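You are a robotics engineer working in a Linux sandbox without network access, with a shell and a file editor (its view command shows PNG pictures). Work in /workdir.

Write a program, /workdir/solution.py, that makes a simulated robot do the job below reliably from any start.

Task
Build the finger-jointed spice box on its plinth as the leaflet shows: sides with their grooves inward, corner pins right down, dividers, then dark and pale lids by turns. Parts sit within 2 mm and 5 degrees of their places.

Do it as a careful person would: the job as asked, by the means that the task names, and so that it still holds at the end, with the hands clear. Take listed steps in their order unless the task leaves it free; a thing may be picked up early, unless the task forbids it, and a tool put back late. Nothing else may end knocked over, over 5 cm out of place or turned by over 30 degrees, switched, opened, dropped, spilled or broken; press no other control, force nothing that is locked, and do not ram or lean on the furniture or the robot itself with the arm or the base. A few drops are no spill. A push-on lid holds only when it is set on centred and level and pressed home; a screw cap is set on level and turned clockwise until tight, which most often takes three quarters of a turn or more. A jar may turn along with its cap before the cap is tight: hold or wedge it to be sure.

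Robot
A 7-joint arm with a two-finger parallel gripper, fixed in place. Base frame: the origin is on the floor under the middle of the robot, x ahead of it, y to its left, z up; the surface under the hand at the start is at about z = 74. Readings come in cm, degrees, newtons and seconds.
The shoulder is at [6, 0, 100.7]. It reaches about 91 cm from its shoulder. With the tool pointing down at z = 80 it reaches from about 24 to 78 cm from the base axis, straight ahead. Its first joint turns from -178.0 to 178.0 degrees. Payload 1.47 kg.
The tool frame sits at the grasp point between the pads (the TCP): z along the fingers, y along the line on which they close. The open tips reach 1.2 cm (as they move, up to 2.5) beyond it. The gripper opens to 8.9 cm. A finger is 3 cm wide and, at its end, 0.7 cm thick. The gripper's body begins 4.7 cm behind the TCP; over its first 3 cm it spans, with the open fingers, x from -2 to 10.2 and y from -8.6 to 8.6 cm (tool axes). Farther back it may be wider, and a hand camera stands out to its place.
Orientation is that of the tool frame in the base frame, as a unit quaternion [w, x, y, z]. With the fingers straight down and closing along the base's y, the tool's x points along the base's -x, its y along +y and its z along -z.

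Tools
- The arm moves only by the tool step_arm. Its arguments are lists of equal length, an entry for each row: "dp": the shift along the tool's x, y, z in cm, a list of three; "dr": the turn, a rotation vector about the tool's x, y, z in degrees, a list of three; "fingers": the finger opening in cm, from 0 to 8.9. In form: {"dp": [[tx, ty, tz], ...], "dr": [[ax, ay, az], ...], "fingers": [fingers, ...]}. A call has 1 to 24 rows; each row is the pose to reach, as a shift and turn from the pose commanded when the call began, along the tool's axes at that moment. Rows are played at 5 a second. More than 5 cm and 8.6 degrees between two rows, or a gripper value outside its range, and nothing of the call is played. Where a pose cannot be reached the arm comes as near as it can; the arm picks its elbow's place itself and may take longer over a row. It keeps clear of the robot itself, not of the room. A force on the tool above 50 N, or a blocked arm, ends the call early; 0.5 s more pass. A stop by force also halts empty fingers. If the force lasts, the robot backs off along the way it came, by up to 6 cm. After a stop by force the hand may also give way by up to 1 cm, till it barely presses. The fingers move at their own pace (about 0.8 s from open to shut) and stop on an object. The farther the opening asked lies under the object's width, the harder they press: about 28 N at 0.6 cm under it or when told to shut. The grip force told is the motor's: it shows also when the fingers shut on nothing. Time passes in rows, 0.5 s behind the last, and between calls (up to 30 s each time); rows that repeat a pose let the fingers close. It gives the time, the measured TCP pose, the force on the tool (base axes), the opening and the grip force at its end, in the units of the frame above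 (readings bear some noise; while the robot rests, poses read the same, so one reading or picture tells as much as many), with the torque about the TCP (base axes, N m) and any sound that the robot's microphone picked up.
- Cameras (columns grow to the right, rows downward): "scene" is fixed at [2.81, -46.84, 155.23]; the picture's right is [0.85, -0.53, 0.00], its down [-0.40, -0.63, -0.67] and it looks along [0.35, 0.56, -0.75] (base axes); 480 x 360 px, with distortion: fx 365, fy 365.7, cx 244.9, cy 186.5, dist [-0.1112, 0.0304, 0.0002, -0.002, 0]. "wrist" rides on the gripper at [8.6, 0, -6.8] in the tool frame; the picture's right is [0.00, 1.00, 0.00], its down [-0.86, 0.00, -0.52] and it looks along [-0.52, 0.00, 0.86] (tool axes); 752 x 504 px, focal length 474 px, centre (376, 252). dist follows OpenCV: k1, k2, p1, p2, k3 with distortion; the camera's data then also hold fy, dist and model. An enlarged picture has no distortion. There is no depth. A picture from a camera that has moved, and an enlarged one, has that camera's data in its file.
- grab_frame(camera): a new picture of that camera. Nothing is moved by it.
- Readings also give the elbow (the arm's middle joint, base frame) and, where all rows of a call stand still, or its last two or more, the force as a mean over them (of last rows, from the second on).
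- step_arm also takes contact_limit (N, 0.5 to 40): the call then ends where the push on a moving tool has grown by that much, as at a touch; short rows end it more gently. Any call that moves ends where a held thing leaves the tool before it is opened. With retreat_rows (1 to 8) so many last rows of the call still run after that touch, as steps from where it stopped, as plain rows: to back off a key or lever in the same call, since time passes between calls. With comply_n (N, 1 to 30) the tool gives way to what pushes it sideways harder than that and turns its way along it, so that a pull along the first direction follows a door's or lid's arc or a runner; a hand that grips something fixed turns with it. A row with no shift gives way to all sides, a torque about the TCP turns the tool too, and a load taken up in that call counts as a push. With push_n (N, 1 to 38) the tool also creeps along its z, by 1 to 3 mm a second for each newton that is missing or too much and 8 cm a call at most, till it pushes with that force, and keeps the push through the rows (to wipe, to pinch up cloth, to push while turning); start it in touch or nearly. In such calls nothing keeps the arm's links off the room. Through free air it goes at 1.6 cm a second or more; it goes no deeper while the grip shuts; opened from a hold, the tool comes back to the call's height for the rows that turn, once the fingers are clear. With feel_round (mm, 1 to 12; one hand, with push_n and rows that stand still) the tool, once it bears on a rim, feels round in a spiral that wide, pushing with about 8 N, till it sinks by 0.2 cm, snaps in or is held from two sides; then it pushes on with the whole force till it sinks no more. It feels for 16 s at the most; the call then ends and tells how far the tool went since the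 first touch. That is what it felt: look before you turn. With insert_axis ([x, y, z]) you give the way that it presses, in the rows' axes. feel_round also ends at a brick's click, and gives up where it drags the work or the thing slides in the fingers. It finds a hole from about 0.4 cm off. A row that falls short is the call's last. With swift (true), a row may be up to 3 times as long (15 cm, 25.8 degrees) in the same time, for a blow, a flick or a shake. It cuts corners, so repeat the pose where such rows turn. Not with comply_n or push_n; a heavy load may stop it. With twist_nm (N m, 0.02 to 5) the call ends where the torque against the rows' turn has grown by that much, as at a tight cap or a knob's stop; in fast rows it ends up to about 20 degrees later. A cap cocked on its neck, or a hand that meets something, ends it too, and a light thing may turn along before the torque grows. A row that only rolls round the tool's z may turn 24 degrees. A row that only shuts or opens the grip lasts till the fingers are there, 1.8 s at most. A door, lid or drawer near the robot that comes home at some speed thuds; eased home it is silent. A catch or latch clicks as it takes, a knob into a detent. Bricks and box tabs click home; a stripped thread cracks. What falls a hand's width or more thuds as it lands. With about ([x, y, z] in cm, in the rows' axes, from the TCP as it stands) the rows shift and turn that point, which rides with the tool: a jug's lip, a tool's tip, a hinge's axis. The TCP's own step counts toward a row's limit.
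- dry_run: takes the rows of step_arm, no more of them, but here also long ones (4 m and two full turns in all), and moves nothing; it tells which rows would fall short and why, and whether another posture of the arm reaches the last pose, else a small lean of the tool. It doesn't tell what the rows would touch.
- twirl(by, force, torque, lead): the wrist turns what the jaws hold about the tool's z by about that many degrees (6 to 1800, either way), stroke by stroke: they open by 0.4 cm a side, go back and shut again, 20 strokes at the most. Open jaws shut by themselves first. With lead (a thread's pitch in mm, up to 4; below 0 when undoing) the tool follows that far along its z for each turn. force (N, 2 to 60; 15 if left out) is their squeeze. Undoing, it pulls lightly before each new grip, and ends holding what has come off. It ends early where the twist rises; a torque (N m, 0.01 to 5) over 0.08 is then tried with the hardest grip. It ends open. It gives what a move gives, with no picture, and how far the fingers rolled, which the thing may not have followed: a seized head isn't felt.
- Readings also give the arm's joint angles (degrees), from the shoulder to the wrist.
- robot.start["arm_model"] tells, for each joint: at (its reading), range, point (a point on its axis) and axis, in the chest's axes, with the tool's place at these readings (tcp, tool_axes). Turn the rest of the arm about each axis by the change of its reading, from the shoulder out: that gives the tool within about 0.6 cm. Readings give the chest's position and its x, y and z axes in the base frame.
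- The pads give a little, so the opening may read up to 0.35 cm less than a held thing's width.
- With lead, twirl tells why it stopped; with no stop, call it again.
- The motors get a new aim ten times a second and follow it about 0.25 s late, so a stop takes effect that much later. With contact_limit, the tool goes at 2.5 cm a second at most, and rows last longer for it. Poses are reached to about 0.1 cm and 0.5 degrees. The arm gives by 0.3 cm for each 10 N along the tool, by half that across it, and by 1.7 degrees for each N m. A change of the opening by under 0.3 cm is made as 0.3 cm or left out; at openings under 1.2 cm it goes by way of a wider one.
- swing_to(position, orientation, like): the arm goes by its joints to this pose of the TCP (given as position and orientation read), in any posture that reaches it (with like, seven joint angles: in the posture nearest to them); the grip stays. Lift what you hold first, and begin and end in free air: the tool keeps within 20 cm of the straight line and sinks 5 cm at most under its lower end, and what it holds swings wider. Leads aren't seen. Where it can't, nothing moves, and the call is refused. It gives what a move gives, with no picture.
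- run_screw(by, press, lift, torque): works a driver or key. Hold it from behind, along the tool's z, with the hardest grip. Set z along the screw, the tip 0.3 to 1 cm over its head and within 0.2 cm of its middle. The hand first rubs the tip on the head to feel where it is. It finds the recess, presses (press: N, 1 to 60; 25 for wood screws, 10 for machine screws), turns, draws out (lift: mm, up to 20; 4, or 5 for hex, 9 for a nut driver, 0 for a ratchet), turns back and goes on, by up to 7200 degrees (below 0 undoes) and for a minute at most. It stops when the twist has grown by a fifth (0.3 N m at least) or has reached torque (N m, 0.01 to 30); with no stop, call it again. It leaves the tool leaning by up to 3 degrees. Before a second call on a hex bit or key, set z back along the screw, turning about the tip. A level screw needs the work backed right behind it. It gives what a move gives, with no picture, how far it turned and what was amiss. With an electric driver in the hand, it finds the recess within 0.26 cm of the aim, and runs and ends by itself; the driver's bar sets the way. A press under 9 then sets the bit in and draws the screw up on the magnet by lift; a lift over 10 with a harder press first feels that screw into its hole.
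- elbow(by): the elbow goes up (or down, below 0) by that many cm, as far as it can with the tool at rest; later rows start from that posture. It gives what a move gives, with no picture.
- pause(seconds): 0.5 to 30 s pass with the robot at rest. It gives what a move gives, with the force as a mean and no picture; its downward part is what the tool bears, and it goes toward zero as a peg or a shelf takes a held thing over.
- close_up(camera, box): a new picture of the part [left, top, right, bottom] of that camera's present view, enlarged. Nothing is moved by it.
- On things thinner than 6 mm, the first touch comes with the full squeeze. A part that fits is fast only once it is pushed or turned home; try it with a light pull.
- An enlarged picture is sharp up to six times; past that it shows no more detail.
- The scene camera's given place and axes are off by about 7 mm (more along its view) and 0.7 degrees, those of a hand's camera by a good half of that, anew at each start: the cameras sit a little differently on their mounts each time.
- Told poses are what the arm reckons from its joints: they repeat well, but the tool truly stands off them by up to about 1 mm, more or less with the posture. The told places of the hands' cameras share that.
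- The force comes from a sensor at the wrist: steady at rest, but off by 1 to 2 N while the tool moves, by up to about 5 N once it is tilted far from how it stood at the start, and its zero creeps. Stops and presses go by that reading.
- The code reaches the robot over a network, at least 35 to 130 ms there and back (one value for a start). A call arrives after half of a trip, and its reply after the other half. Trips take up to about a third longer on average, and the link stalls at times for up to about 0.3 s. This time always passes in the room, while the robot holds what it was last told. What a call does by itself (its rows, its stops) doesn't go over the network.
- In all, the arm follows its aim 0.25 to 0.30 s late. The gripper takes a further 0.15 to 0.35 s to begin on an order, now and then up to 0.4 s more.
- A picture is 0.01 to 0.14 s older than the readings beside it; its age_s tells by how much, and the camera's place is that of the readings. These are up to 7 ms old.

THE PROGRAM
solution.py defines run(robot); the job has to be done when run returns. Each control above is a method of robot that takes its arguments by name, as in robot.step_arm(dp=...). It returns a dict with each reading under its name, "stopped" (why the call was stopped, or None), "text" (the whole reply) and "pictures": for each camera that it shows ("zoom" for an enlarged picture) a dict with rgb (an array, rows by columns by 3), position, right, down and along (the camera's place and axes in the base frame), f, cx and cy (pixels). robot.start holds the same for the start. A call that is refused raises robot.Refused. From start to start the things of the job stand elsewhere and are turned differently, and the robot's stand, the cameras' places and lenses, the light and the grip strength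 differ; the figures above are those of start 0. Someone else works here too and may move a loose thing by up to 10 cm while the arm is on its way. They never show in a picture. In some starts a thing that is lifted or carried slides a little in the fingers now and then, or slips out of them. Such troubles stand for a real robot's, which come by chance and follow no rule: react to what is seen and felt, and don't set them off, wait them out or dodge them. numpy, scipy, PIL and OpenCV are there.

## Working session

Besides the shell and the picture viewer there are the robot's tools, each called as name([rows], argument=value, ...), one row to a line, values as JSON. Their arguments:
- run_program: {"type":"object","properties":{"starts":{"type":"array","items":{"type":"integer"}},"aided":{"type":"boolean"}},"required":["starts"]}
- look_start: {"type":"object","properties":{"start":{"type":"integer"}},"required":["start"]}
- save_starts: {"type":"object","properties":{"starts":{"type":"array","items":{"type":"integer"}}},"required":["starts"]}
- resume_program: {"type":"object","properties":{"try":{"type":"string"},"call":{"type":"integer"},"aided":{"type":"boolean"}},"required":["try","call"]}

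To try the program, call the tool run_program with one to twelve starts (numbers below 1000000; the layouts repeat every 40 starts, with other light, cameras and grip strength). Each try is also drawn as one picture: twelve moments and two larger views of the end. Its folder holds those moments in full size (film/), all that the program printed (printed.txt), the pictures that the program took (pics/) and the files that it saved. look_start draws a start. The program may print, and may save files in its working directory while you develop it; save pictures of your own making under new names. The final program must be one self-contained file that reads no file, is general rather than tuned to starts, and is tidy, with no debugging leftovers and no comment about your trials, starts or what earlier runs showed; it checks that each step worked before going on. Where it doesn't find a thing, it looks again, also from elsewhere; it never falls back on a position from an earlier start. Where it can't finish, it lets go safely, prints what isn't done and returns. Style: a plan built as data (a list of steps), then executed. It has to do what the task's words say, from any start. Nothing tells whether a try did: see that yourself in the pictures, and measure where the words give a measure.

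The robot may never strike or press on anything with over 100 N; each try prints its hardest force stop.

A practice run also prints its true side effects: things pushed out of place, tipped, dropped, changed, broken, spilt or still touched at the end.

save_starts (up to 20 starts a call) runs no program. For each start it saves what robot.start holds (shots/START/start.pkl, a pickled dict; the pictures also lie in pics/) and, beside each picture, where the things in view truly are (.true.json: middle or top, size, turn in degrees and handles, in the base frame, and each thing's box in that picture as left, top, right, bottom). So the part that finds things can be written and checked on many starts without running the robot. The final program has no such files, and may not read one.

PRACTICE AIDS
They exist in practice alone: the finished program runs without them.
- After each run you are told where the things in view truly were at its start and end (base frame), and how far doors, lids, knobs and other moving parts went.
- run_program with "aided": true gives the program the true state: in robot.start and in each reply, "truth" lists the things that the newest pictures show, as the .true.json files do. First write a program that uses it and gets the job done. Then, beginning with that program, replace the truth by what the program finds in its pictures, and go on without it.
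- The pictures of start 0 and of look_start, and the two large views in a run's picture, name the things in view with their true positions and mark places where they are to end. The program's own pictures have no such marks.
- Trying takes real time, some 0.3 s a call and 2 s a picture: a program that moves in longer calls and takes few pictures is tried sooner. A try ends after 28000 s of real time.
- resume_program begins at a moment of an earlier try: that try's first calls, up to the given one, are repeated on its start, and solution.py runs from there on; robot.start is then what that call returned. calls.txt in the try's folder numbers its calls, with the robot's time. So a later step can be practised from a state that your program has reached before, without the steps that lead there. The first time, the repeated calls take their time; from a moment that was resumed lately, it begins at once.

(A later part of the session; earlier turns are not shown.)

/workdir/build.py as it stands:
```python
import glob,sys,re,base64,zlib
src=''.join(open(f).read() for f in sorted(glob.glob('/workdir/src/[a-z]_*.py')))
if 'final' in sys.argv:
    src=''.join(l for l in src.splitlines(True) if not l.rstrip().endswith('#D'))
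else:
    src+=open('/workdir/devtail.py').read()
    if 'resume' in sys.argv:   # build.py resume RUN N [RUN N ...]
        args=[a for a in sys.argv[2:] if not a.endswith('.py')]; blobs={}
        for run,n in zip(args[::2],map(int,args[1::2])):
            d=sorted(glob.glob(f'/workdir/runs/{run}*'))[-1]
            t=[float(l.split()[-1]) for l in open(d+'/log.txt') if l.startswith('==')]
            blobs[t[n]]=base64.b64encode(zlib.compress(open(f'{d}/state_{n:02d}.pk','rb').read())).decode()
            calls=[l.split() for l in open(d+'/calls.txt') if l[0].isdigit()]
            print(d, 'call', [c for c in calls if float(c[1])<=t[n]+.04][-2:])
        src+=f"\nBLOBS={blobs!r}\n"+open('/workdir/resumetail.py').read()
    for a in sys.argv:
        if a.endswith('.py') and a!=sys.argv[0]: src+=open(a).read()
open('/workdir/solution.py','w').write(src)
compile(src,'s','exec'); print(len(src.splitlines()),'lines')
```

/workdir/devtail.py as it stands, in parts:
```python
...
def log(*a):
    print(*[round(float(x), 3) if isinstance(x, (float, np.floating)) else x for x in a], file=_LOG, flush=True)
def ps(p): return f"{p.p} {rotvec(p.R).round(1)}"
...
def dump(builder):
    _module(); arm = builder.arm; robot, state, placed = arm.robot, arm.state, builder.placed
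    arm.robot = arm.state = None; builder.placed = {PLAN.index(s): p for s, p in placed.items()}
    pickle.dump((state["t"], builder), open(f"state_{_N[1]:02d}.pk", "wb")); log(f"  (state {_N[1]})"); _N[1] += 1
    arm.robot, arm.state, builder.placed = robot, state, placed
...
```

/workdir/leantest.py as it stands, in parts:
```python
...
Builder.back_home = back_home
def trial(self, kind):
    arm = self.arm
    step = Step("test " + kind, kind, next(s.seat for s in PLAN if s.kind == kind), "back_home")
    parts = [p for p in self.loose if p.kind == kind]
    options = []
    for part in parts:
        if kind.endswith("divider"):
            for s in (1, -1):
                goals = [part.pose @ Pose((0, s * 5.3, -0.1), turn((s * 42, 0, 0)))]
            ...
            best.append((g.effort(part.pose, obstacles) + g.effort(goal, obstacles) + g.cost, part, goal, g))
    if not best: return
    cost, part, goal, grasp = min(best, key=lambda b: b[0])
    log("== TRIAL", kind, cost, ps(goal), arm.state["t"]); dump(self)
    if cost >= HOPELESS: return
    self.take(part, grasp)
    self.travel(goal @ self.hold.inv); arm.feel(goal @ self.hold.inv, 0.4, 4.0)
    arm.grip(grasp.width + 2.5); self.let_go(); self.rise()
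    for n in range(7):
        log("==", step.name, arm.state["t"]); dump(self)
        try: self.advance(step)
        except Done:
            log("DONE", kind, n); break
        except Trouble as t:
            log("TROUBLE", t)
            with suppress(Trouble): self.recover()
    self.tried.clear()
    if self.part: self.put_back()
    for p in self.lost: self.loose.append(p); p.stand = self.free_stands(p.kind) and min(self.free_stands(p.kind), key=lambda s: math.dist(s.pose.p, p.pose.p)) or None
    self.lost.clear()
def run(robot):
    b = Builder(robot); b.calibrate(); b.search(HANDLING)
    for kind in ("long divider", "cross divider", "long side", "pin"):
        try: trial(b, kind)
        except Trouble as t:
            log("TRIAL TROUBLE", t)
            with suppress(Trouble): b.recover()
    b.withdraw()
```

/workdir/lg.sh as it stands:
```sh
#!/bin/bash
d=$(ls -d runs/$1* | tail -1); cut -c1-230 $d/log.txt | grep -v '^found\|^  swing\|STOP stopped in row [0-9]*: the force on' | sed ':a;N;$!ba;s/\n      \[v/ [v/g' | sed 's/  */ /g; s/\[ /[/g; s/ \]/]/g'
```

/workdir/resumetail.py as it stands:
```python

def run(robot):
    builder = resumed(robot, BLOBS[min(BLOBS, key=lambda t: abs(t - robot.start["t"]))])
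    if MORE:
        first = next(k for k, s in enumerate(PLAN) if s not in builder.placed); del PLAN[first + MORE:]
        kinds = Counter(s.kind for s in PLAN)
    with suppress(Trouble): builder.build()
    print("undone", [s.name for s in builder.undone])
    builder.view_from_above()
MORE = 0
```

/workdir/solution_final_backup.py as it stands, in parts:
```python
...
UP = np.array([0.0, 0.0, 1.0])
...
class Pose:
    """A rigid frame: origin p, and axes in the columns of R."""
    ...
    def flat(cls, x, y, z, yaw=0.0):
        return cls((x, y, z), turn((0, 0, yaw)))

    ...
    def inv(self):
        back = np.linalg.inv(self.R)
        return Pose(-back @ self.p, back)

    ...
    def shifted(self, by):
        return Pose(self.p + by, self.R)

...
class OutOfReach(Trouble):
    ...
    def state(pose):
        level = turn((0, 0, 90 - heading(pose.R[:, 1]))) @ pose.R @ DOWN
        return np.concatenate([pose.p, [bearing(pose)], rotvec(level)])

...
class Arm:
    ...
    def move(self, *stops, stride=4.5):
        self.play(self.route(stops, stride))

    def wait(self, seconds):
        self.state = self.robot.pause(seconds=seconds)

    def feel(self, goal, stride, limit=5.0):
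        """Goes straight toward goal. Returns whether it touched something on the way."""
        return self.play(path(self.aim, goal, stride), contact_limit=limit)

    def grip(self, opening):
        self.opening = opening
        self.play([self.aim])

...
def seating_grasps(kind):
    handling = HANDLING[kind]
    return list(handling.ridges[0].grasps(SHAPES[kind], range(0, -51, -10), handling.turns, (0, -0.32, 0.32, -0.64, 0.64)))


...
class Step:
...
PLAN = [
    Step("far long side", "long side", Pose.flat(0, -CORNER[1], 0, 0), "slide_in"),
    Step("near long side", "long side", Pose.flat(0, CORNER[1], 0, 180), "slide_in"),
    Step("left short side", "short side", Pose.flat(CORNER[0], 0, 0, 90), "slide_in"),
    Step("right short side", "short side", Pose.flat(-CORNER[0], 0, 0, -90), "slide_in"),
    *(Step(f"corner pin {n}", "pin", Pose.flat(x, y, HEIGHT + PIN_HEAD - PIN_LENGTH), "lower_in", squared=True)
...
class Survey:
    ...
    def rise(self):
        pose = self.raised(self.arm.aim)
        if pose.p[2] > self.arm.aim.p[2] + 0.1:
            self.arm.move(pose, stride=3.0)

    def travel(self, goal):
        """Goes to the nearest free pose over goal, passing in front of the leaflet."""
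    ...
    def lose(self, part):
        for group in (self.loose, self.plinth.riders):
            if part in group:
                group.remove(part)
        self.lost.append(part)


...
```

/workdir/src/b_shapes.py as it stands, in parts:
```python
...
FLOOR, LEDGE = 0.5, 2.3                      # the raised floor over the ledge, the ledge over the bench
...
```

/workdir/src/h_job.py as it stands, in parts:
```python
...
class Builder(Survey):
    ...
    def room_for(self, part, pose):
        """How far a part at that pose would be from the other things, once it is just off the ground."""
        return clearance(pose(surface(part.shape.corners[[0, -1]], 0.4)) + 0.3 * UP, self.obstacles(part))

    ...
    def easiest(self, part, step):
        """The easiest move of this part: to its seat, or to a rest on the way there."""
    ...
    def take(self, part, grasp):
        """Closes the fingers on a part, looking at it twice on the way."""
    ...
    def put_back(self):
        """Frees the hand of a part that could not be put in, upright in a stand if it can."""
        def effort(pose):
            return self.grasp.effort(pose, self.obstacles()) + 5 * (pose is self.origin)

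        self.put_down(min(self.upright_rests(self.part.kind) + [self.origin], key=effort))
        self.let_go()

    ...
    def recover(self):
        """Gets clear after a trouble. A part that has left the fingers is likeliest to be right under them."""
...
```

```bash
cd /workdir && python3 - <<'EOF'
s=open('leantest.py').read()
a=s.index("def trial("); b=s.index("    for n in range(7):")
s=s[:a]+'''def trial(self, kind, gap):
    arm = self.arm
    step = Step("test " + kind, kind, next(s.seat for s in PLAN if s.kind == kind), "back_home")
    parts = [p for p in self.loose if p.kind == kind and p.stand]
    options = []
    for part in parts:
        if kind.endswith("divider"):
            for s in (1, -1):
                g = part.pose @ Pose((0, s * (2.1 + gap), -0.4))
                if self.room_for(part, g) > 0.2: options.append((part, g, -s * part.pose.R[:, 1]))
        else:
            for yaw in (0, 180):
                options.append((part, self.home @ Pose.flat(0, 9.5 + gap, -LEDGE, yaw), -self.home.R[:, 1]))
    best = []
    for part, goal, way in options:
        obstacles = self.obstacles(part)
        for g in seating_grasps(kind):
            best.append((g.effort(part.pose, obstacles) + g.effort(goal, obstacles) + g.cost - self.home.inv(goal.p)[1] / 5, part, goal, g, way))
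    if not best: return
    cost, part, goal, grasp, way = min(best, key=lambda b: b[0])
    log("== TRIAL", kind, cost, ps(goal), arm.state["t"]); dump(self)
    if cost >= 60: return
    self.take(part, grasp)
    self.travel(goal @ self.hold.inv); arm.feel((goal @ self.hold.inv).shifted(-0.1 * UP), 0.3, 3.0)
    part.pose, self.part = arm.tool @ self.hold, None
    self.lose(part)
    arm.grip(6.0); arm.move(arm.aim.shifted(1.2 * UP)); arm.move(arm.aim.shifted(way * (3.6 if kind.endswith("divider") else 4.2)), stride=0.4); arm.wait(1.0)
    self.rise()
    others = [p for p in self.loose if p.kind == kind]
    choose = self.choose
    self.choose = lambda step: self.easiest([p for p in self.loose if p.kind == kind and not p.stand][0], step) if any(p.kind == kind and not p.stand for p in self.loose) else choose(step)
'''+s[b:]
s=s.replace('''for kind in ("long divider", "cross divider", "long side", "pin"):
        try: trial(b, kind)''','''for kind, gap in (("long divider", 3.6), ("cross divider", 2.9), ("cross divider", 6.2), ("long side", 7.1)):
        try: trial(b, kind, gap)''')
s=s.replace('''    self.tried.clear()
''','''    self.tried.clear(); del self.choose
''').replace('''            with suppress(Trouble): b.recover()
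''','''            with suppress(Trouble): b.recover(); b.part and b.put_back()
''')
s=s.replace('''    choose = self.choose
    self.choose = lambda step: self.easiest([p for p in self.loose if p.kind == kind and not p.stand][0], step) if any(p.kind == kind and not p.stand for p in self.loose) else choose(step)
''','').replace("; del self.choose","")
s+='''
_choose = Builder.choose
def choose(self, step):
    strays = [p for p in self.loose if p.kind == step.kind and not p.stand]
    if not strays: return _choose(self, step)
    best = self.easiest(strays[-1], step)
    log("choice", round(best.cost, 1), best.final, ps(best.pose), "grasp", ps(best.grasp.pose), best.grasp.width, "goal", ps(best.goal))
    return best
Builder.choose = choose
'''
open('leantest.py','w').write(s)
EOF
python3 build.py leantest.py
```

```text
1921 lines
```

run_program(starts=[101,63,104,96], aided=true)

```text
start 101: the program ran to its end; ended at 1591 s after 652 calls; force stops 1, the hardest at 50 N; side effects: none; picture: runs/033_start101/film.png
truly, at the start (base frame, cm): long finger-jointed side middle [45.1, 47.1, 77.4], turned 85.0 degrees; short finger-jointed side middle [33.7, 48.1, 77.4], turned 85.0 degrees; long finger-jointed side middle [50.7, 46.7, 77.4], turned 85.0 degrees; short finger-jointed side middle [39.4, 47.6, 77.4], turned 85.0 degrees; long divider middle [56.2, 46.2, 76.7], turned -95.0 degrees; cross divider middle [34.7, -8.4, 77.1], turned -89.0 degrees; cross divider middle [39.5, -8.3, 77.1], turned -89.0 degrees; cross divider middle [44.3, -8.2, 77.1], turned -89.0 degrees; brass corner pin middle [29.9, -25.5, 78.8], turned -86.0 degrees; brass corner pin middle [34.7, -25.2, 78.8], turned -86.0 degrees; brass corner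 pin middle [30.2, -30.3, 78.8], turned -86.0 degrees; brass corner pin middle [35.0, -30.0, 78.8], turned -86.0 degrees; walnut bay lid middle [64.2, -7.4, 75.6], turned -92.0 degrees; pine bay lid middle [53.9, -8.5, 75.6], turned -76.0 degrees; walnut bay lid middle [43.7, -24.9, 75.6], turned 88.0 degrees; pine bay lid middle [62.1, -22.7, 75.6], turned -1.0 degrees
truly, at the end (base frame, cm): long finger-jointed side middle [45.1, 47.2, 77.4], turned -95.0 degrees; short finger-jointed side middle [33.7, 48.1, 77.4], turned 85.0 degrees; long finger-jointed side middle [50.7, 46.7, 77.4], turned 85.0 degrees; short finger-jointed side middle [39.4, 47.6, 77.4], turned 85.0 degrees; long divider middle [60.7, 45.8, 74.2], turned -95.0 degrees; cross divider middle [34.6, -6.4, 79.9], turned -89.0 degrees; cross divider middle [39.4, -8.2, 77.1], turned -89.0 degrees; cross divider middle [44.3, -8.2, 77.1], turned -89.0 degrees; brass corner pin middle [29.9, -25.6, 78.8], turned -86.0 degrees; brass corner pin middle [34.9, -25.4, 78.8], turned -86.0 degrees; brass corner pin middle [30.2, -30.4, 78.8], turned -86.0 degrees; brass corner pin middle [35.0, -30.1, 78.8], turned -86.0 degrees; walnut bay lid middle [64.2, -7.4, 75.6], turned -92.0 degrees; pine bay lid middle [53.9, -8.5, 75.6], turned -76.0 degrees; walnut bay lid middle [43.7, -24.9, 75.6], turned 88.0 degrees; pine bay lid middle [62.1, -22.7, 75.6], turned -1.0 degrees

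start 63: the program ran to its end; ended at 2005 s after 724 calls; force stops 0; side effects: spice cross0 on the floor; picture: runs/033_start63/film.png
truly, at the start (base frame, cm): long finger-jointed side middle [41.9, 37.9, 77.4], turned 95.0 degrees; short finger-jointed side middle [30.5, 36.8, 77.4], turned 95.0 degrees; long finger-jointed side middle [47.5, 38.4, 77.4], turned 95.0 degrees; short finger-jointed side middle [36.2, 37.4, 77.4], turned 95.0 degrees; long divider middle [53.0, 39.0, 76.7], turned -85.0 degrees; cross divider middle [25.3, -20.8, 77.1], turned -76.0 degrees; cross divider middle [30.0, -19.6, 77.1], turned -76.0 degrees; cross divider middle [34.6, -18.5, 77.1], turned -76.0 degrees; walnut bay lid middle [54.7, -18.4, 75.6], turned -80.0 degrees; pine bay lid middle [45.9, -18.5, 75.6], turned -85.0 degrees; walnut bay lid middle [44.0, -34.7, 75.6], turned -91.0 degrees; pine bay lid middle [60.3, -37.0, 75.6], turned 113.0 degrees; walnut plinth middle [41.8, 5.3, 75.8], turned -90.0 degrees; leaflet middle [71.5, -2.7, 87.3], turned -95.0 degrees; small slotted board middle [30.0, -19.6, 74.9], turned -76.0 degrees
truly, at the end (base frame, cm): long finger-jointed side middle [41.6, 37.9, 77.4], turned -85.0 degrees; short finger-jointed side middle [30.2, 36.8, 77.4], turned 95.0 degrees; long finger-jointed side middle [47.3, 38.4, 77.4], turned 95.0 degrees; short finger-jointed side middle [35.9, 37.3, 77.4], turned 95.0 degrees; long divider middle [57.2, 39.3, 74.2], turned -85.0 degrees; cross divider middle [15.2, -28.8, 0.2], turned -151.0 degrees; cross divider middle [31.0, -19.4, 74.2], turned -75.0 degrees; cross divider middle [26.7, -20.6, 77.1], turned -75.0 degrees; pine bay lid middle [45.9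, -18.5, 75.6], turned -85.0 degrees; pine bay lid middle [60.3, -37.0, 75.6], turned 113.0 degrees; slotted board middle [41.4, 37.8, 74.9], turned -85.0 degrees; walnut plinth middle [41.8, 5.3, 75.8], turned -90.0 degrees; green tool setter middle [44.8, 75.3, 75.6], turned -90.0 degrees

start 104: the program ran to its end; ended at 744 s after 362 calls; force stops 0; side effects: spice cross0 on the floor; picture: runs/033_start104/film.png
truly, at the start (base frame, cm): long finger-jointed side middle [3.8, 71.1, 77.4], turned 133.0 degrees; short finger-jointed side middle [-4.6, 63.4, 77.4], turned 133.0 degrees; long finger-jointed side middle [8.0, 75.0, 77.4], turned 133.0 degrees; short finger-jointed side middle [-0.4, 67.2, 77.4], turned 133.0 degrees; long divider middle [12.0, 78.7, 76.7], turned -47.0 degrees; cross divider middle [33.7, 21.4, 77.1], turned -50.0 degrees; cross divider middle [37.3, 24.5, 77.1], turned -50.0 degrees; cross divider middle [41.0, 27.6, 77.1], turned -50.0 degrees; brass corner pin middle [44.7, 10.6, 78.8], turned -44.0 degrees; brass corner pin middle [48.0, 14.0, 78.8], turned -44.0 degrees; brass corner pin middle [48.1, 7.3, 78.8], turned -44.0 degrees; brass corner pin middle [51.5, 10.7, 78.8], turned -44.0 degrees; walnut bay lid middle [54.5, 36.5, 75.6], turned -54.0 degrees; pine bay lid middle [45.8, 33.9, 75.6], turned -43.0 degrees; walnut bay lid middle [56.7, 20.3, 75.6], turned 158.0 degrees; pine bay lid middle [69.7, 32.9, 75.6], turned -137.0 degrees
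truly, at the end (base frame, cm): long finger-jointed side middle [5.4, 72.4, 76.8], turned 133.0 degrees; short finger-jointed side middle [-4.6, 63.4, 77.4], turned 133.0 degrees; long finger-jointed side middle [8.1, 75.1, 77.4], turned 133.0 degrees; short finger-jointed side middle [-0.4, 67.2, 77.4], turned 133.0 degrees; long divider middle [12.0, 78.7, 76.7], turned -47.0 degrees; cross divider middle [27.7, 10.8, 0.2], turned 7.0 degrees; cross divider middle [33.6, 21.3, 77.1], turned -49.0 degrees; cross divider middle [40.9, 27.5, 77.1], turned -49.0 degrees; brass corner pin middle [44.7, 10.6, 78.8], turned -44.0 degrees; brass corner pin middle [48.0, 14.0, 78.8], turned -44.0 degrees; walnut bay lid middle [54.5, 36.5, 75.6], turned -54.0 degrees; pine bay lid middle [45.8, 33.9, 75.6], turned -43.0 degrees; walnut bay lid middle [56.7, 20.3, 75.6], turned 158.0 degrees; pine bay lid middle [69.7, 32.9, 75.6], turned -137.0 degrees; slotted board middle [3.6, 71.0, 74.9], turned -47.0 degrees; walnut plinth middle [25.8, 47.4, 75.8], turned -45.0 degrees

start 96: the program ran to its end; ended at 2580 s after 1237 calls; force stops 0; side effects: spice cross0 on the floor; spice cross1 is still touched; picture: runs/033_start96/film.png
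truly, at the start (base frame, cm): long finger-jointed side middle [53.5, 52.0, 77.4], turned 98.0 degrees; short finger-jointed side middle [42.2, 50.4, 77.4], turned 98.0 degrees; long finger-jointed side middle [59.2, 52.8, 77.4], turned 98.0 degrees; short finger-jointed side middle [47.9, 51.2, 77.4], turned 98.0 degrees; long divider middle [64.6, 53.5, 76.7], turned -82.0 degrees; cross divider middle [39.0, -4.3, 77.1], turned -94.0 degrees; cross divider middle [43.8, -4.6, 77.1], turned -94.0 degrees; cross divider middle [48.6, -5.0, 77.1], turned -94.0 degrees; brass corner pin middle [46.7, -17.8, 78.8], turned -90.0 degrees; brass corner pin middle [51.5, -17.8, 78.8], turned -90.0 degrees; brass corner pin middle [46.7, -22.6, 78.8], turned -90.0 degrees; brass corner pin middle [51.5, -22.6, 78.8], turned -90.0 degrees; walnut bay lid middle [70.2, -5.3, 75.6], turned -96.0 degrees; pine bay lid middle [55.3, -7.2, 75.6], turned -90.0 degrees; walnut bay lid middle [62.8, -20.7, 75.6], turned 70.0 degrees; pine bay lid middle [83.8, -22.7, 75.6], turned -107.0 degrees
truly, at the end (base frame, cm): long finger-jointed side middle [43.4, 23.6, 74.7], turned 88.0 degrees; short finger-jointed side middle [42.2, 50.4, 77.4], turned 98.0 degrees; long finger-jointed side middle [59.2, 52.8, 77.4], turned 98.0 degrees; short finger-jointed side middle [47.9, 51.2, 77.4], turned 98.0 degrees; long divider middle [64.6, 53.5, 76.7], turned -82.0 degrees; cross divider middle [16.4, -5.8, 6.0], turned -111.0 degrees; cross divider middle [43.2, -4.7, 77.1], turned 86.0 degrees; brass corner pin middle [46.7, -17.8, 78.8], turned -90.0 degrees; brass corner pin middle [51.5, -17.8, 78.8], turned -90.0 degrees; brass corner pin middle [46.7, -22.6, 78.8], turned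 -90.0 degrees; brass corner pin middle [51.5, -22.6, 78.8], turned -90.0 degrees; walnut bay lid middle [70.2, -5.3, 75.6], turned -96.0 degrees; pine bay lid middle [55.3, -7.2, 75.6], turned -90.0 degrees; walnut bay lid middle [62.8, -20.7, 75.6], turned 70.0 degrees; pine bay lid middle [83.8, -22.7, 75.6], turned -107.0 degrees; walnut plinth middle [56.8, 20.2, 75.8], turned -90.0 degrees
```

```bash
cd /workdir; for r in 033_start101 033_start104; do echo $r; ./lg.sh $r | cut -c1-180 | grep -v "sight\|(state\| level"; done
```

```text
033_start101
calibrated [46.81 15.21 76.15] [-0. 0. 89.9] [-0.22 0.14 0.66] [0.4 -0.1 -0.1] 0.969 [v001] [v002] [v003] [v004]
== TRIAL long divider 27.426 [61.93 45.66 73.93] [0. 0. 85.2] 77.0
 gripped 0.53 26.5 [-0.3 -0.1 -0.2] [v007]
== test long divider 113.3
 examine long divider [60.22 45.74 73.85] [v008]
 identify [(0.92, 0.71), (0.92, 0.71), (0.92, 0.71), (0.93, 0.71), (0.24, 0.09)]
 truth [([60.3, 45.8, 75.1], -95.0, 66)]
choice 100.3 True [62.46 45.58 74.09] [-53. -48.8 74.9] grasp [0. 0. 4.88] [0. 180. 0.] 0.5 goal [-0. 0. 0.5] [-0. -0. 180.]
 shove 49.026 [56.27 46.09 78.78] [177.7 -7.3 23.4] [3.99 -0.33 0.]
 behind [0.03 0.03 -0.28] [-0.4 0.3 0.4]
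 shoved [3.95 -0.29 -0.34] [-1.3 0.2 0.1]
== test long divider 199.9
 examine long divider [60.69 45.67 73.85] [v009]
 identify [(0.93, 0.56), (0.92, 0.55), (0.93, 0.56), (0.93, 0.56), (0.06, -2.33)]
 truth [([60.7, 45.8, 74.2], -95.0, 90)]
choice 100.3 True [63.02 45.52 74.12] [-71.5 -65.7 65.7] grasp [0. 0. 4.88] [0. 180. 0.] 0.5 goal [-0. 0. 0.5] [-0. -0. 180.]
TROUBLE the long divider cannot be taken as it lies
== test long divider 261.0
 examine long divider [60.79 45.69 73.85] [v010]
 identify [(0.94, 0.64), (0.94, 0.64), (0.94, 0.64), (0.94, 0.64), (0.94, 0.64)]
 truth [([60.7, 45.8, 74.2], -95.0, 90)]
choice 100.3 True [63.03 45.54 74.12] [-71.5 -65.8 65.8] grasp [0. 0. 4.88] [0. 180. 0.] 0.5 goal [-0. 0. 0.5] [-0. -0. 180.]
TROUBLE the long divider cannot be taken as it lies
== test long divider 323.4
 examine long divider [60.77 45.68 73.85] [v011]
 identify [(0.93, 0.63), (0.94, 0.63), (0.93, 0.63), (0.94, 0.63), (0.94, 0.63)]
 truth [([60.7, 45.8, 74.2], -95.0, 90)]
choice 100.3 True [63.01 45.51 74.14] [-71.5 -65.7 65.7] grasp [0. 0. 4.88] [0. 180. 0.] 0.5 goal [-0. 0. 0.5] [-0. -0. 180.]
TROUBLE the long divider cannot be taken as it lies
== test long divider 381.7
 examine long divider [60.73 45.65 73.85] [v012]
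 identify [(0.93, 0.64), (0.93, 0.64), (0.93, 0.64), (0.93, 0.64), (0.92, 0.64)]
 truth [([60.7, 45.8, 74.2], -95.0, 90)]
choice 100.3 True [63. 45.51 74.18] [-71.5 -65.8 65.8] grasp [0. 0. 4.88] [0. 180. 0.] 0.5 goal [-0. 0. 0.5] [-0. -0. 180.]
TROUBLE the long divider cannot be taken as it lies
== test long divider 440.8
 examine long divider [60.74 45.68 73.85] [v013]
 identify [(0.95, 0.64), (0.95, 0.64), (0.95, 0.64), (0.95, 0.64), (0.95, 0.64)]
 truth [([60.7, 45.8, 74.2], -95.0, 90)]
choice 100.3 True [63.01 45.51 74.17] [-71.5 -65.8 65.8] grasp [0. 0. 4.88] [0. 180. 0.] 0.5 goal [-0. 0. 0.5] [-0. -0. 180.]
TROUBLE the long divider cannot be taken as it lies
== test long divider 500.2
 examine long divider [60.74 45.66 73.85] [v014]
 identify [(0.92, 0.63), (0.92, 0.63), (0.92, 0.63), (0.92, 0.63), (0.92, 0.63)]
 truth [([60.7, 45.8, 74.2], -95.0, 90)]
choice 100.3 True [63. 45.52 74.16] [-71.5 -65.8 65.8] grasp [0. 0. 4.88] [0. 180. 0.] 0.5 goal [-0. 0. 0.5] [-0. -0. 180.]
TROUBLE the long divider cannot be taken as it lies
== TRIAL cross divider -2.713 [29.63 -8.43 73.87] [-0. -0. 90.9] 559.7
 gripped 0.49 27.3 [0. 0.1 0.4] [v017]
== test cross divider 598.3
 examine cross divider [27.16 -8.48 73.85] [v018]
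 identify [(0.95, 0.79), (0.9, 0.79), (0.9, 0.79), (0.9, 0.79), (0.32, 0.18)]
 truth [([27.2, -8.5, 74.2], -89.0, 90), ([39.4, -8.3, 77.1], -89.0, 0), ([44.2, -8.2, 77.1], -89.0, 0)]
choice 35.7 False [29.97 -8.49 74.35] [-70.7 -71.3 68.4] grasp [3.56 -2.47 2.75] [41.8 -100.8 -100.8] 5.5 goal [34.61 -3.65 79.82] [69.9 -68.8 70.]
 gripped 2.34 27.4 [-25.3 10.8 21.1]
TROUBLE the fingers missed the cross divider
== test cross divider 665.9
 examine cross divider [28.65 -14.74 73.85] [v021]
 identify [(0.95, 0.78), (0.94, 0.78), (0.94, 0.78), (0.94, 0.78), (0.2, -0.12)]
 truth [([28.7, -14.7, 74.2], -90.0, 90), ([39.4, -8.3, 77.1], -89.0, 0), ([44.2, -8.2, 77.1], -89.0, 0)]
choice 100.1 True [31.39 -14.67 74.34] [-71.7 -71.7 67.8] grasp [0. 0. 5.68] [0. 180. 0.] 0.5 goal [-0. 0. 0.5] [-0. 0. 90.]
 shove 7.585 [28.63 -7.17 76.67] [-127.4 127.2 -0.] [0. -4. 0.]
 behind [-0. -0.01 -0.13] [-0.6 0.3 -0.1]
 shoved [-0.02 -3.97 -0.11] [-0.1 1.2 0.1]
== test cross divider 743.0
 examine cross divider [28.67 -18.21 73.85] [v022]
 identify [(0.89, 0.81), (0.89, 0.8), (0.89, 0.8), (0.89, 0.81), (0.9, 0.81)]
 truth [([28.7, -18.2, 74.2], -90.0, 90), ([39.4, -8.3, 77.1], -89.0, 0), ([44.2, -8.2, 77.1], -89.0, 0)]
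choice 45.1 False [31.43 -18.2 74.23] [-70.2 -70. 68.8] grasp [-0.44 -2.47 2.75] [41.8 -100.8 -100.8] 5.5 goal [34.61 -3.65 79.82] [69.9 -68.8 70.]
 gripped 5.53 27.6 [-3.2 1.9 11.5] [v025]
 put down 0 1.503 [1.6 0.7 0.9] 5.53
 put down 0.1 1.513 [1.4 0.4 0.5] 5.53
 put down -0.1 1.493 [1.5 0.6 1.1] 5.53
 put down 0.2 0.113 [1.8 0.3 0.7] 5.49
== test cross divider 831.0
 examine cross divider [34.18 -6.36 73.85] [v026]
 identify [(0.94, 0.19), (0.94, 0.19), (0.94, 0.19), (0.94, 0.19), (0.94, 0.19)]
 truth [([34.4, -6.3, 79.9], 1.0, 90), ([39.6, -8.2, 77.2], -89.0, 4), ([44.3, -8.2, 77.1], -89.0, 0)]
choice 12.4 True [34.36 -3.6 79.77] [68.6 -71.2 72.6] grasp [2.64 0. 6.04] [-0. -140. -0.] 0.5 goal [-0. 0. 0.5] [-0. 0. 90.]
TROUBLE the fingers met something at the cross divider
== test cross divider 885.3
 examine cross divider [34.19 -6.42 73.85] [v029]
 identify [(0.93, 0.19), (0.93, 0.19), (0.93, 0.19), (0.93, 0.19), (0.93, 0.19)]
 truth [([34.4, -6.3, 79.9], 1.0, 90), ([39.6, -8.2, 77.2], -89.0, 4), ([44.3, -8.2, 77.1], -89.0, 0)]
choice 20.3 True [34.36 -3.59 79.77] [68.8 -71.2 72.7] grasp [2.64 0. 6.04] [-0. -140. -0.] 0.5 goal [-0. 0. 0.5] [-0. 0. 90.]
TROUBLE stopped in row 5: the force on the tool passed its limit at 50 N (the readings are from after the stop); the commanded pose is now the measured one
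== test cross divider 941.7
choice 21.1 False [34.37 -3.6 79.8] [70.1 67.5 -65.9] grasp [-3.59 0. 6.09] [0. 150. 0.] 0.5 goal [34.7 -8.41 74.32] [0. -0.1 -89.]
 gripped 0.53 26.6 [0.4 1. -1.9] [v033]
 put down 0 0.223 [-0.4 -0.4 2.3] 0.49
== test cross divider 991.4
 examine cross divider [34.86 -8.64 73.85] [v034]
 identify [(0.98, 0.13), (0.98, 0.13), (0.98, 0.13), (0.98, 0.13), (0.98, 0.13)]
 truth [([34.7, -8.5, 77.1], -89.0, 0), ([39.6, -8.2, 77.2], -89.0, 3), ([44.3, -8.2, 77.1], -89.0, 0)]
choice 0.5 True [34.79 -8.53 74.29] [-0. 0. 91.1] grasp [0. 0. 5.68] [0. 180. 0.] 0.5 goal [-0. 0. 0.5] [-0. 0. 90.]
 gripped 0.49 27.3 [-0.7 0.3 0.1] [v037]
 put down 0 -0.02 [-0.3 0.6 0.5] 0.49
DONE cross divider 6
== TRIAL cross divider -3.378 [26.4 -8.57 73.9] [0.1 -0.1 91.1] 1054.3
 gripped 0.49 27.0 [-0.2 0.6 0.2] [v040]
== test cross divider 1088.3
 UNWIND [-52.3, -44.4, 17.2, 153.9, 12.7, 69.6, 39.3]
 examine cross divider [29.18 -8.59 73.85] [v041]
 identify [(0.97, 0.79), (0.98, 0.79), (0.97, 0.79), (0.97, 0.79), (0.25, -0.02)]
 truth [([29.1, -8.5, 74.2], -88.0, 90), ([39.5, -8.2, 77.1], -89.0, 0), ([44.3, -8.2, 77.1], -89.0, 0)]
choice 100.1 True [26.34 -8.62 74.13] [-69.9 68.2 -68.2] grasp [0. 0. 5.68] [0. 180. 0.] 0.5 goal [-0. 0. 0.5] [-0. 0. 90.]
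 shove 10.325 [29.28 -16.05 76.63] [-125.7 -128.8 0.] [-0.17 7. 0.]
 behind [0.04 0.01 -0.11] [-0.4 0.5 0.2]
 shoved [-0.13 7.01 -0.06] [-0.2 0. 0.1]
== test cross divider 1167.9
 examine cross divider [29.01 -2.14 73.85] [v042]
 identify [(0.87, 0.86), (0.87, 0.86), (0.87, 0.86), (0.87, 0.86), (0.87, 0.86)]
 truth [([28.9, -2.1, 74.2], -89.0, 90), ([39.5, -8.2, 77.1], -89.0, 0), ([44.3, -8.2, 77.1], -89.0, 0)]
choice 32.9 False [26.2 -2.15 74.13] [-69.8 68.5 -68.5] grasp [-3.56 -2.47 2.75] [-84.9 35.2 -35.2] 5.5 goal [34.75 -9.17 79.79] [-70. 68.8 70.1]
 gripped 5.49 28.6 [-1.3 0.8 5.8] [v045]
 put down 0 1.56 [1.5 0.1 0.4] 5.49
 put down 0.1 0.14 [1.8 -0.1 0.8] 5.49
== test cross divider 1249.0
 examine cross divider [34.72 -6.67 73.85] [v046]
 identify [(0.98, 0.16), (0.98, 0.16), (0.98, 0.16), (0.98, 0.16), (0.98, 0.16)]
 truth [([34.7, -6.5, 79.9], -89.0, 90), ([39.5, -8.2, 77.1], -89.0, 0), ([44.3, -8.2, 77.1], -89.0, 0)]
choice 10.3 True [34.73 -9.24 79.76] [-68.4 -69.8 -68.4] grasp [0.81 0. 5.91] [-0. -130. -0.] 0.5 goal [-0. 0. 0.5] [-0. 0. 90.]
 gripped 0.49 26.4 [-0.4 -0.2 1.8] [v049]
 put down 0 0.037 [-0.4 -0.3 2.] 0.49
DONE cross divider 2
== TRIAL long side -2.856 [30.21 15.25 73.85] [-0. 0. 89.9] 1314.6
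 gripped 1.4 27.9 [-0.5 0.3 0.3] [v052]
== test long side 1354.8
 examine long side [33.44 15.15 73.85] [v053]
 identify [(0.91, 0.7), (0.91, 0.7), (0.92, 0.7), (0.91, 0.7), (0.19, -0.04)]
 truth [([33.4, 15.2, 74.7], 90.0, 90), ([50.7, 46.7, 77.4], 85.0, 0)]
choice 100.4 True [30.38 15.16 74.61] [69.4 69.1 69.1] grasp [-0. -0. 6.22] [180. -0. 0.] 1.4 goal [0. -5.9 0.] [0. -0. -0.]
 shove 11.48 [33.44 29.3 77.11] [127.5 127. 0.] [-1.28 -3.71 0.]
 behind [0.04 -0.01 -0.33] [-0.3 0.2 0.]
 shoved [-1.28 -3.69 -0.3] [-0.8 0.8 0.3]
== test long side 1432.0
 examine long side [33.24 11.95 73.85] [v054]
 identify [(0.89, 0.76), (0.89, 0.76), (0.89, 0.76), (0.89, 0.76), (0.29, 0.51)]
 truth [([33.2, 12.0, 74.7], 91.0, 90), ([50.7, 46.7, 77.4], 85.0, 0)]
choice 47.4 False [30.23 11.88 74.61] [68.6 70.3 70.3] grasp [8.3 2.6 3.] [87.8 -23.5 -23.5] 6.0 goal [44.57 41.22 86.5] [65.9 -71.5 65.6]
 gripped 5.98 27.8 [-1. -0.5 1.4] [v057]
 put down 0 0.028 [-2.7 -0.5 0.3] 5.98
== test long side 1510.0
 examine long side [46.22 37.8 73.85] [v058]
 identify [(0.82, 0.17), (0.82, 0.17), (0.47, -1.88), (0.82, 0.17), (0.3, 0.1)]
 truth [([45.0, 38.1, 86.6], -5.0, 90), ([50.7, 46.7, 77.4], 85.0, 0)]
choice 11.1 True [45.28 41.06 86.5] [67.1 -69.3 63.2] grasp [0.61 0. 6.62] [-0. -150. -0.] 1.4 goal [0. -5.9 0.] [0. -0. -0.]
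 gripped 1.4 27.5 [-0.4 0.6 -1.3] [v061]
 put down 0 -0.097 [0.1 0.9 -0.4] 1.4
DONE long side 2
033_start104
calibrated [25.67 47.43 76.34] [-0. -0. 135.] [-0.18 0.46 -0.26] [0.3 -0.5 0.3] 0.913 [v001] [v002] [v003] [v004]
== TRIAL long divider 123.843 [16.04 82.43 74.] [-0. 0. 132.7] 75.3
== TRIAL cross divider -2.701 [29.68 18.16 74.03] [-0. -0. 130.4] 75.3
 gripped 0.47 26.7 [0.1 0. 0.] [v007]
== test cross divider 110.6
 examine cross divider [31.57 19.75 74.04] [v008]
 identify [(0.83, 0.6), (0.83, 0.6), (0.83, 0.6), (0.83, 0.6), (0.17, -0.12)]
 truth [([31.5, 19.5, 75.5], -50.0, 62), ([37.3, 24.5, 77.1], -50.0, 0), ([41.0, 27.6, 77.1], -50.0, 0)]
choice 100.1 True [29.47 18.01 74.15] [-53.4 25.3 -45.3] grasp [0. 0. 5.68] [0. 180. 0.] 0.5 goal [0. 0. 0.5] [-0. -0. 90.]
 shove 3.932 [27.81 16.63 76.64] [-169.2 -61.4 -0.] [2.55 2.13 0.]
 behind [-0.01 0. -0.11] [-0.1 -0.1 -0.2]
 shoved [2.6 2.12 -0.11] [0.3 -0.2 -0.5]
== test cross divider 185.6
 examine cross divider [32.17 20.22 74.04] [v009]
 identify [(0.48, -2.05), (0.92, 0.09), (0.41, -1.99), (0.92, 0.09), (0.11, -0.57)]
 truth [([32.2, 20.2, 76.7], -50.0, 12), ([37.3, 24.5, 77.1], -50.0, 0), ([41.0, 27.6, 77.1], -50.0, 0)]
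choice 6.0 True [31.65 19.86 74.07] [6.5 13.8 129.7] grasp [0. 0. 5.68] [0. 180. 0.] 0.5 goal [0. 0. 0.5] [-0. -0. 90.]
 gripped 0.47 27.1 [-0.2 -0.5 -0.1] [v012]
 put down 0 1.222 [-0.5 -0.2 0.4] 0.47
 put down 0.1 -0.058 [0. -0.3 0.3] 0.47
DONE cross divider 1
== TRIAL cross divider -3.353 [27.24 16.01 73.99] [-0.2 -0.1 130.6] 254.0
 gripped 0.47 26.1 [-0.2 -0.3 0.2] [v015]
 SOUND : thud
== test cross divider 288.8
 examine cross divider [26.37 13.79 74.04] [v016]
 identify [(0.13, -2.29), (0.1, -2.29), (0.17, -2.3), (0.09, -2.27), (0.18, -0.21)]
 examine cross divider [27.26 16.05 74.8] [v017]
 identify [(0.12, -2.28), (0.35, -2.19), (0.16, -2.31), (0.18, -2.2), (0.14, -0.23)]
 examine cross divider [20.57 14.05 74.04] [v018]
 identify [(0.11, -0.26), (0.09, -0.23), (0.08, -0.26), (0.1, -0.24), (0.19, -0.26)]
 examine cross divider [27.26 16.05 74.8] [v019]
 identify [(0.21, -2.31), (0.47, -2.2), (0.24, -2.3), (0.11, -2.23), (0.22, -2.3)]
 examine cross divider [27.22 7.26 74.04] [v020]
 identify [(0.1, -2.27), (0.1, -2.25), (0.08, -2.29), (0.09, -2.24), (0.16, -2.31)]
 examine cross divider [27.26 16.05 74.8] [v021]
 identify [(0.11, -2.34), (0.45, -2.18), (0.16, -2.37), (0.0, -2.19), (0.17, -2.25)]
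 truth [([27.7, 10.8, 0.2], 7.0, 90), ([37.3, 24.4, 77.1], -49.0, 0), ([40.9, 27.5, 77.1], -49.0, 0)] [v022] [v023] [v024] [v025] [v026] [v027] [v028] [v029] [v030] [v031] [v032] [
 examine cross divider [79.6 5.8 74.04] [v038]
 identify [(0.12, -2.16), (0.18, -2.15), (0.16, -2.16), (0.15, -2.13)] [v039] [v040] [v041]
 examine cross divider [80.23 6.57 74.04] [v042]
 identify [(0.16, -2.11), (0.15, -2.11), (0.14, -2.14), (0.16, -2.12)] [v043]
choice 0.6 True [37.14 24.49 74.43] [-0. -0. 130.5] grasp [0. 0. 5.68] [0. 180. 0.] 0.5 goal [0. 0. 0.5] [-0. -0. 90.]
 gripped 0.47 27.4 [0.1 -0.3 0.5] [v046]
 put down 0 1.404 [-0.5 -0.3 0.8] 0.47
 put down 0.1 0.074 [-0.1 -0.2 0.5] 0.47
DONE cross divider 0
== TRIAL long side -0.605 [13.93 35.69 74.04] [-0. -0. 135.] 720.2
 gripped 1.41 27.8 [0.1 0.1 0.5] [v049]
 STOP stopped in row 4: the held thing left th [0.2 -0.2 0.2] 0.0
TRIAL TROUBLE stopped in row 4: the held thing left the tool; the commanded pose is now the measured one
DROPPED long side [3.79 70.85 91.81] in box frame [32.03 -1.1 15.47]
```

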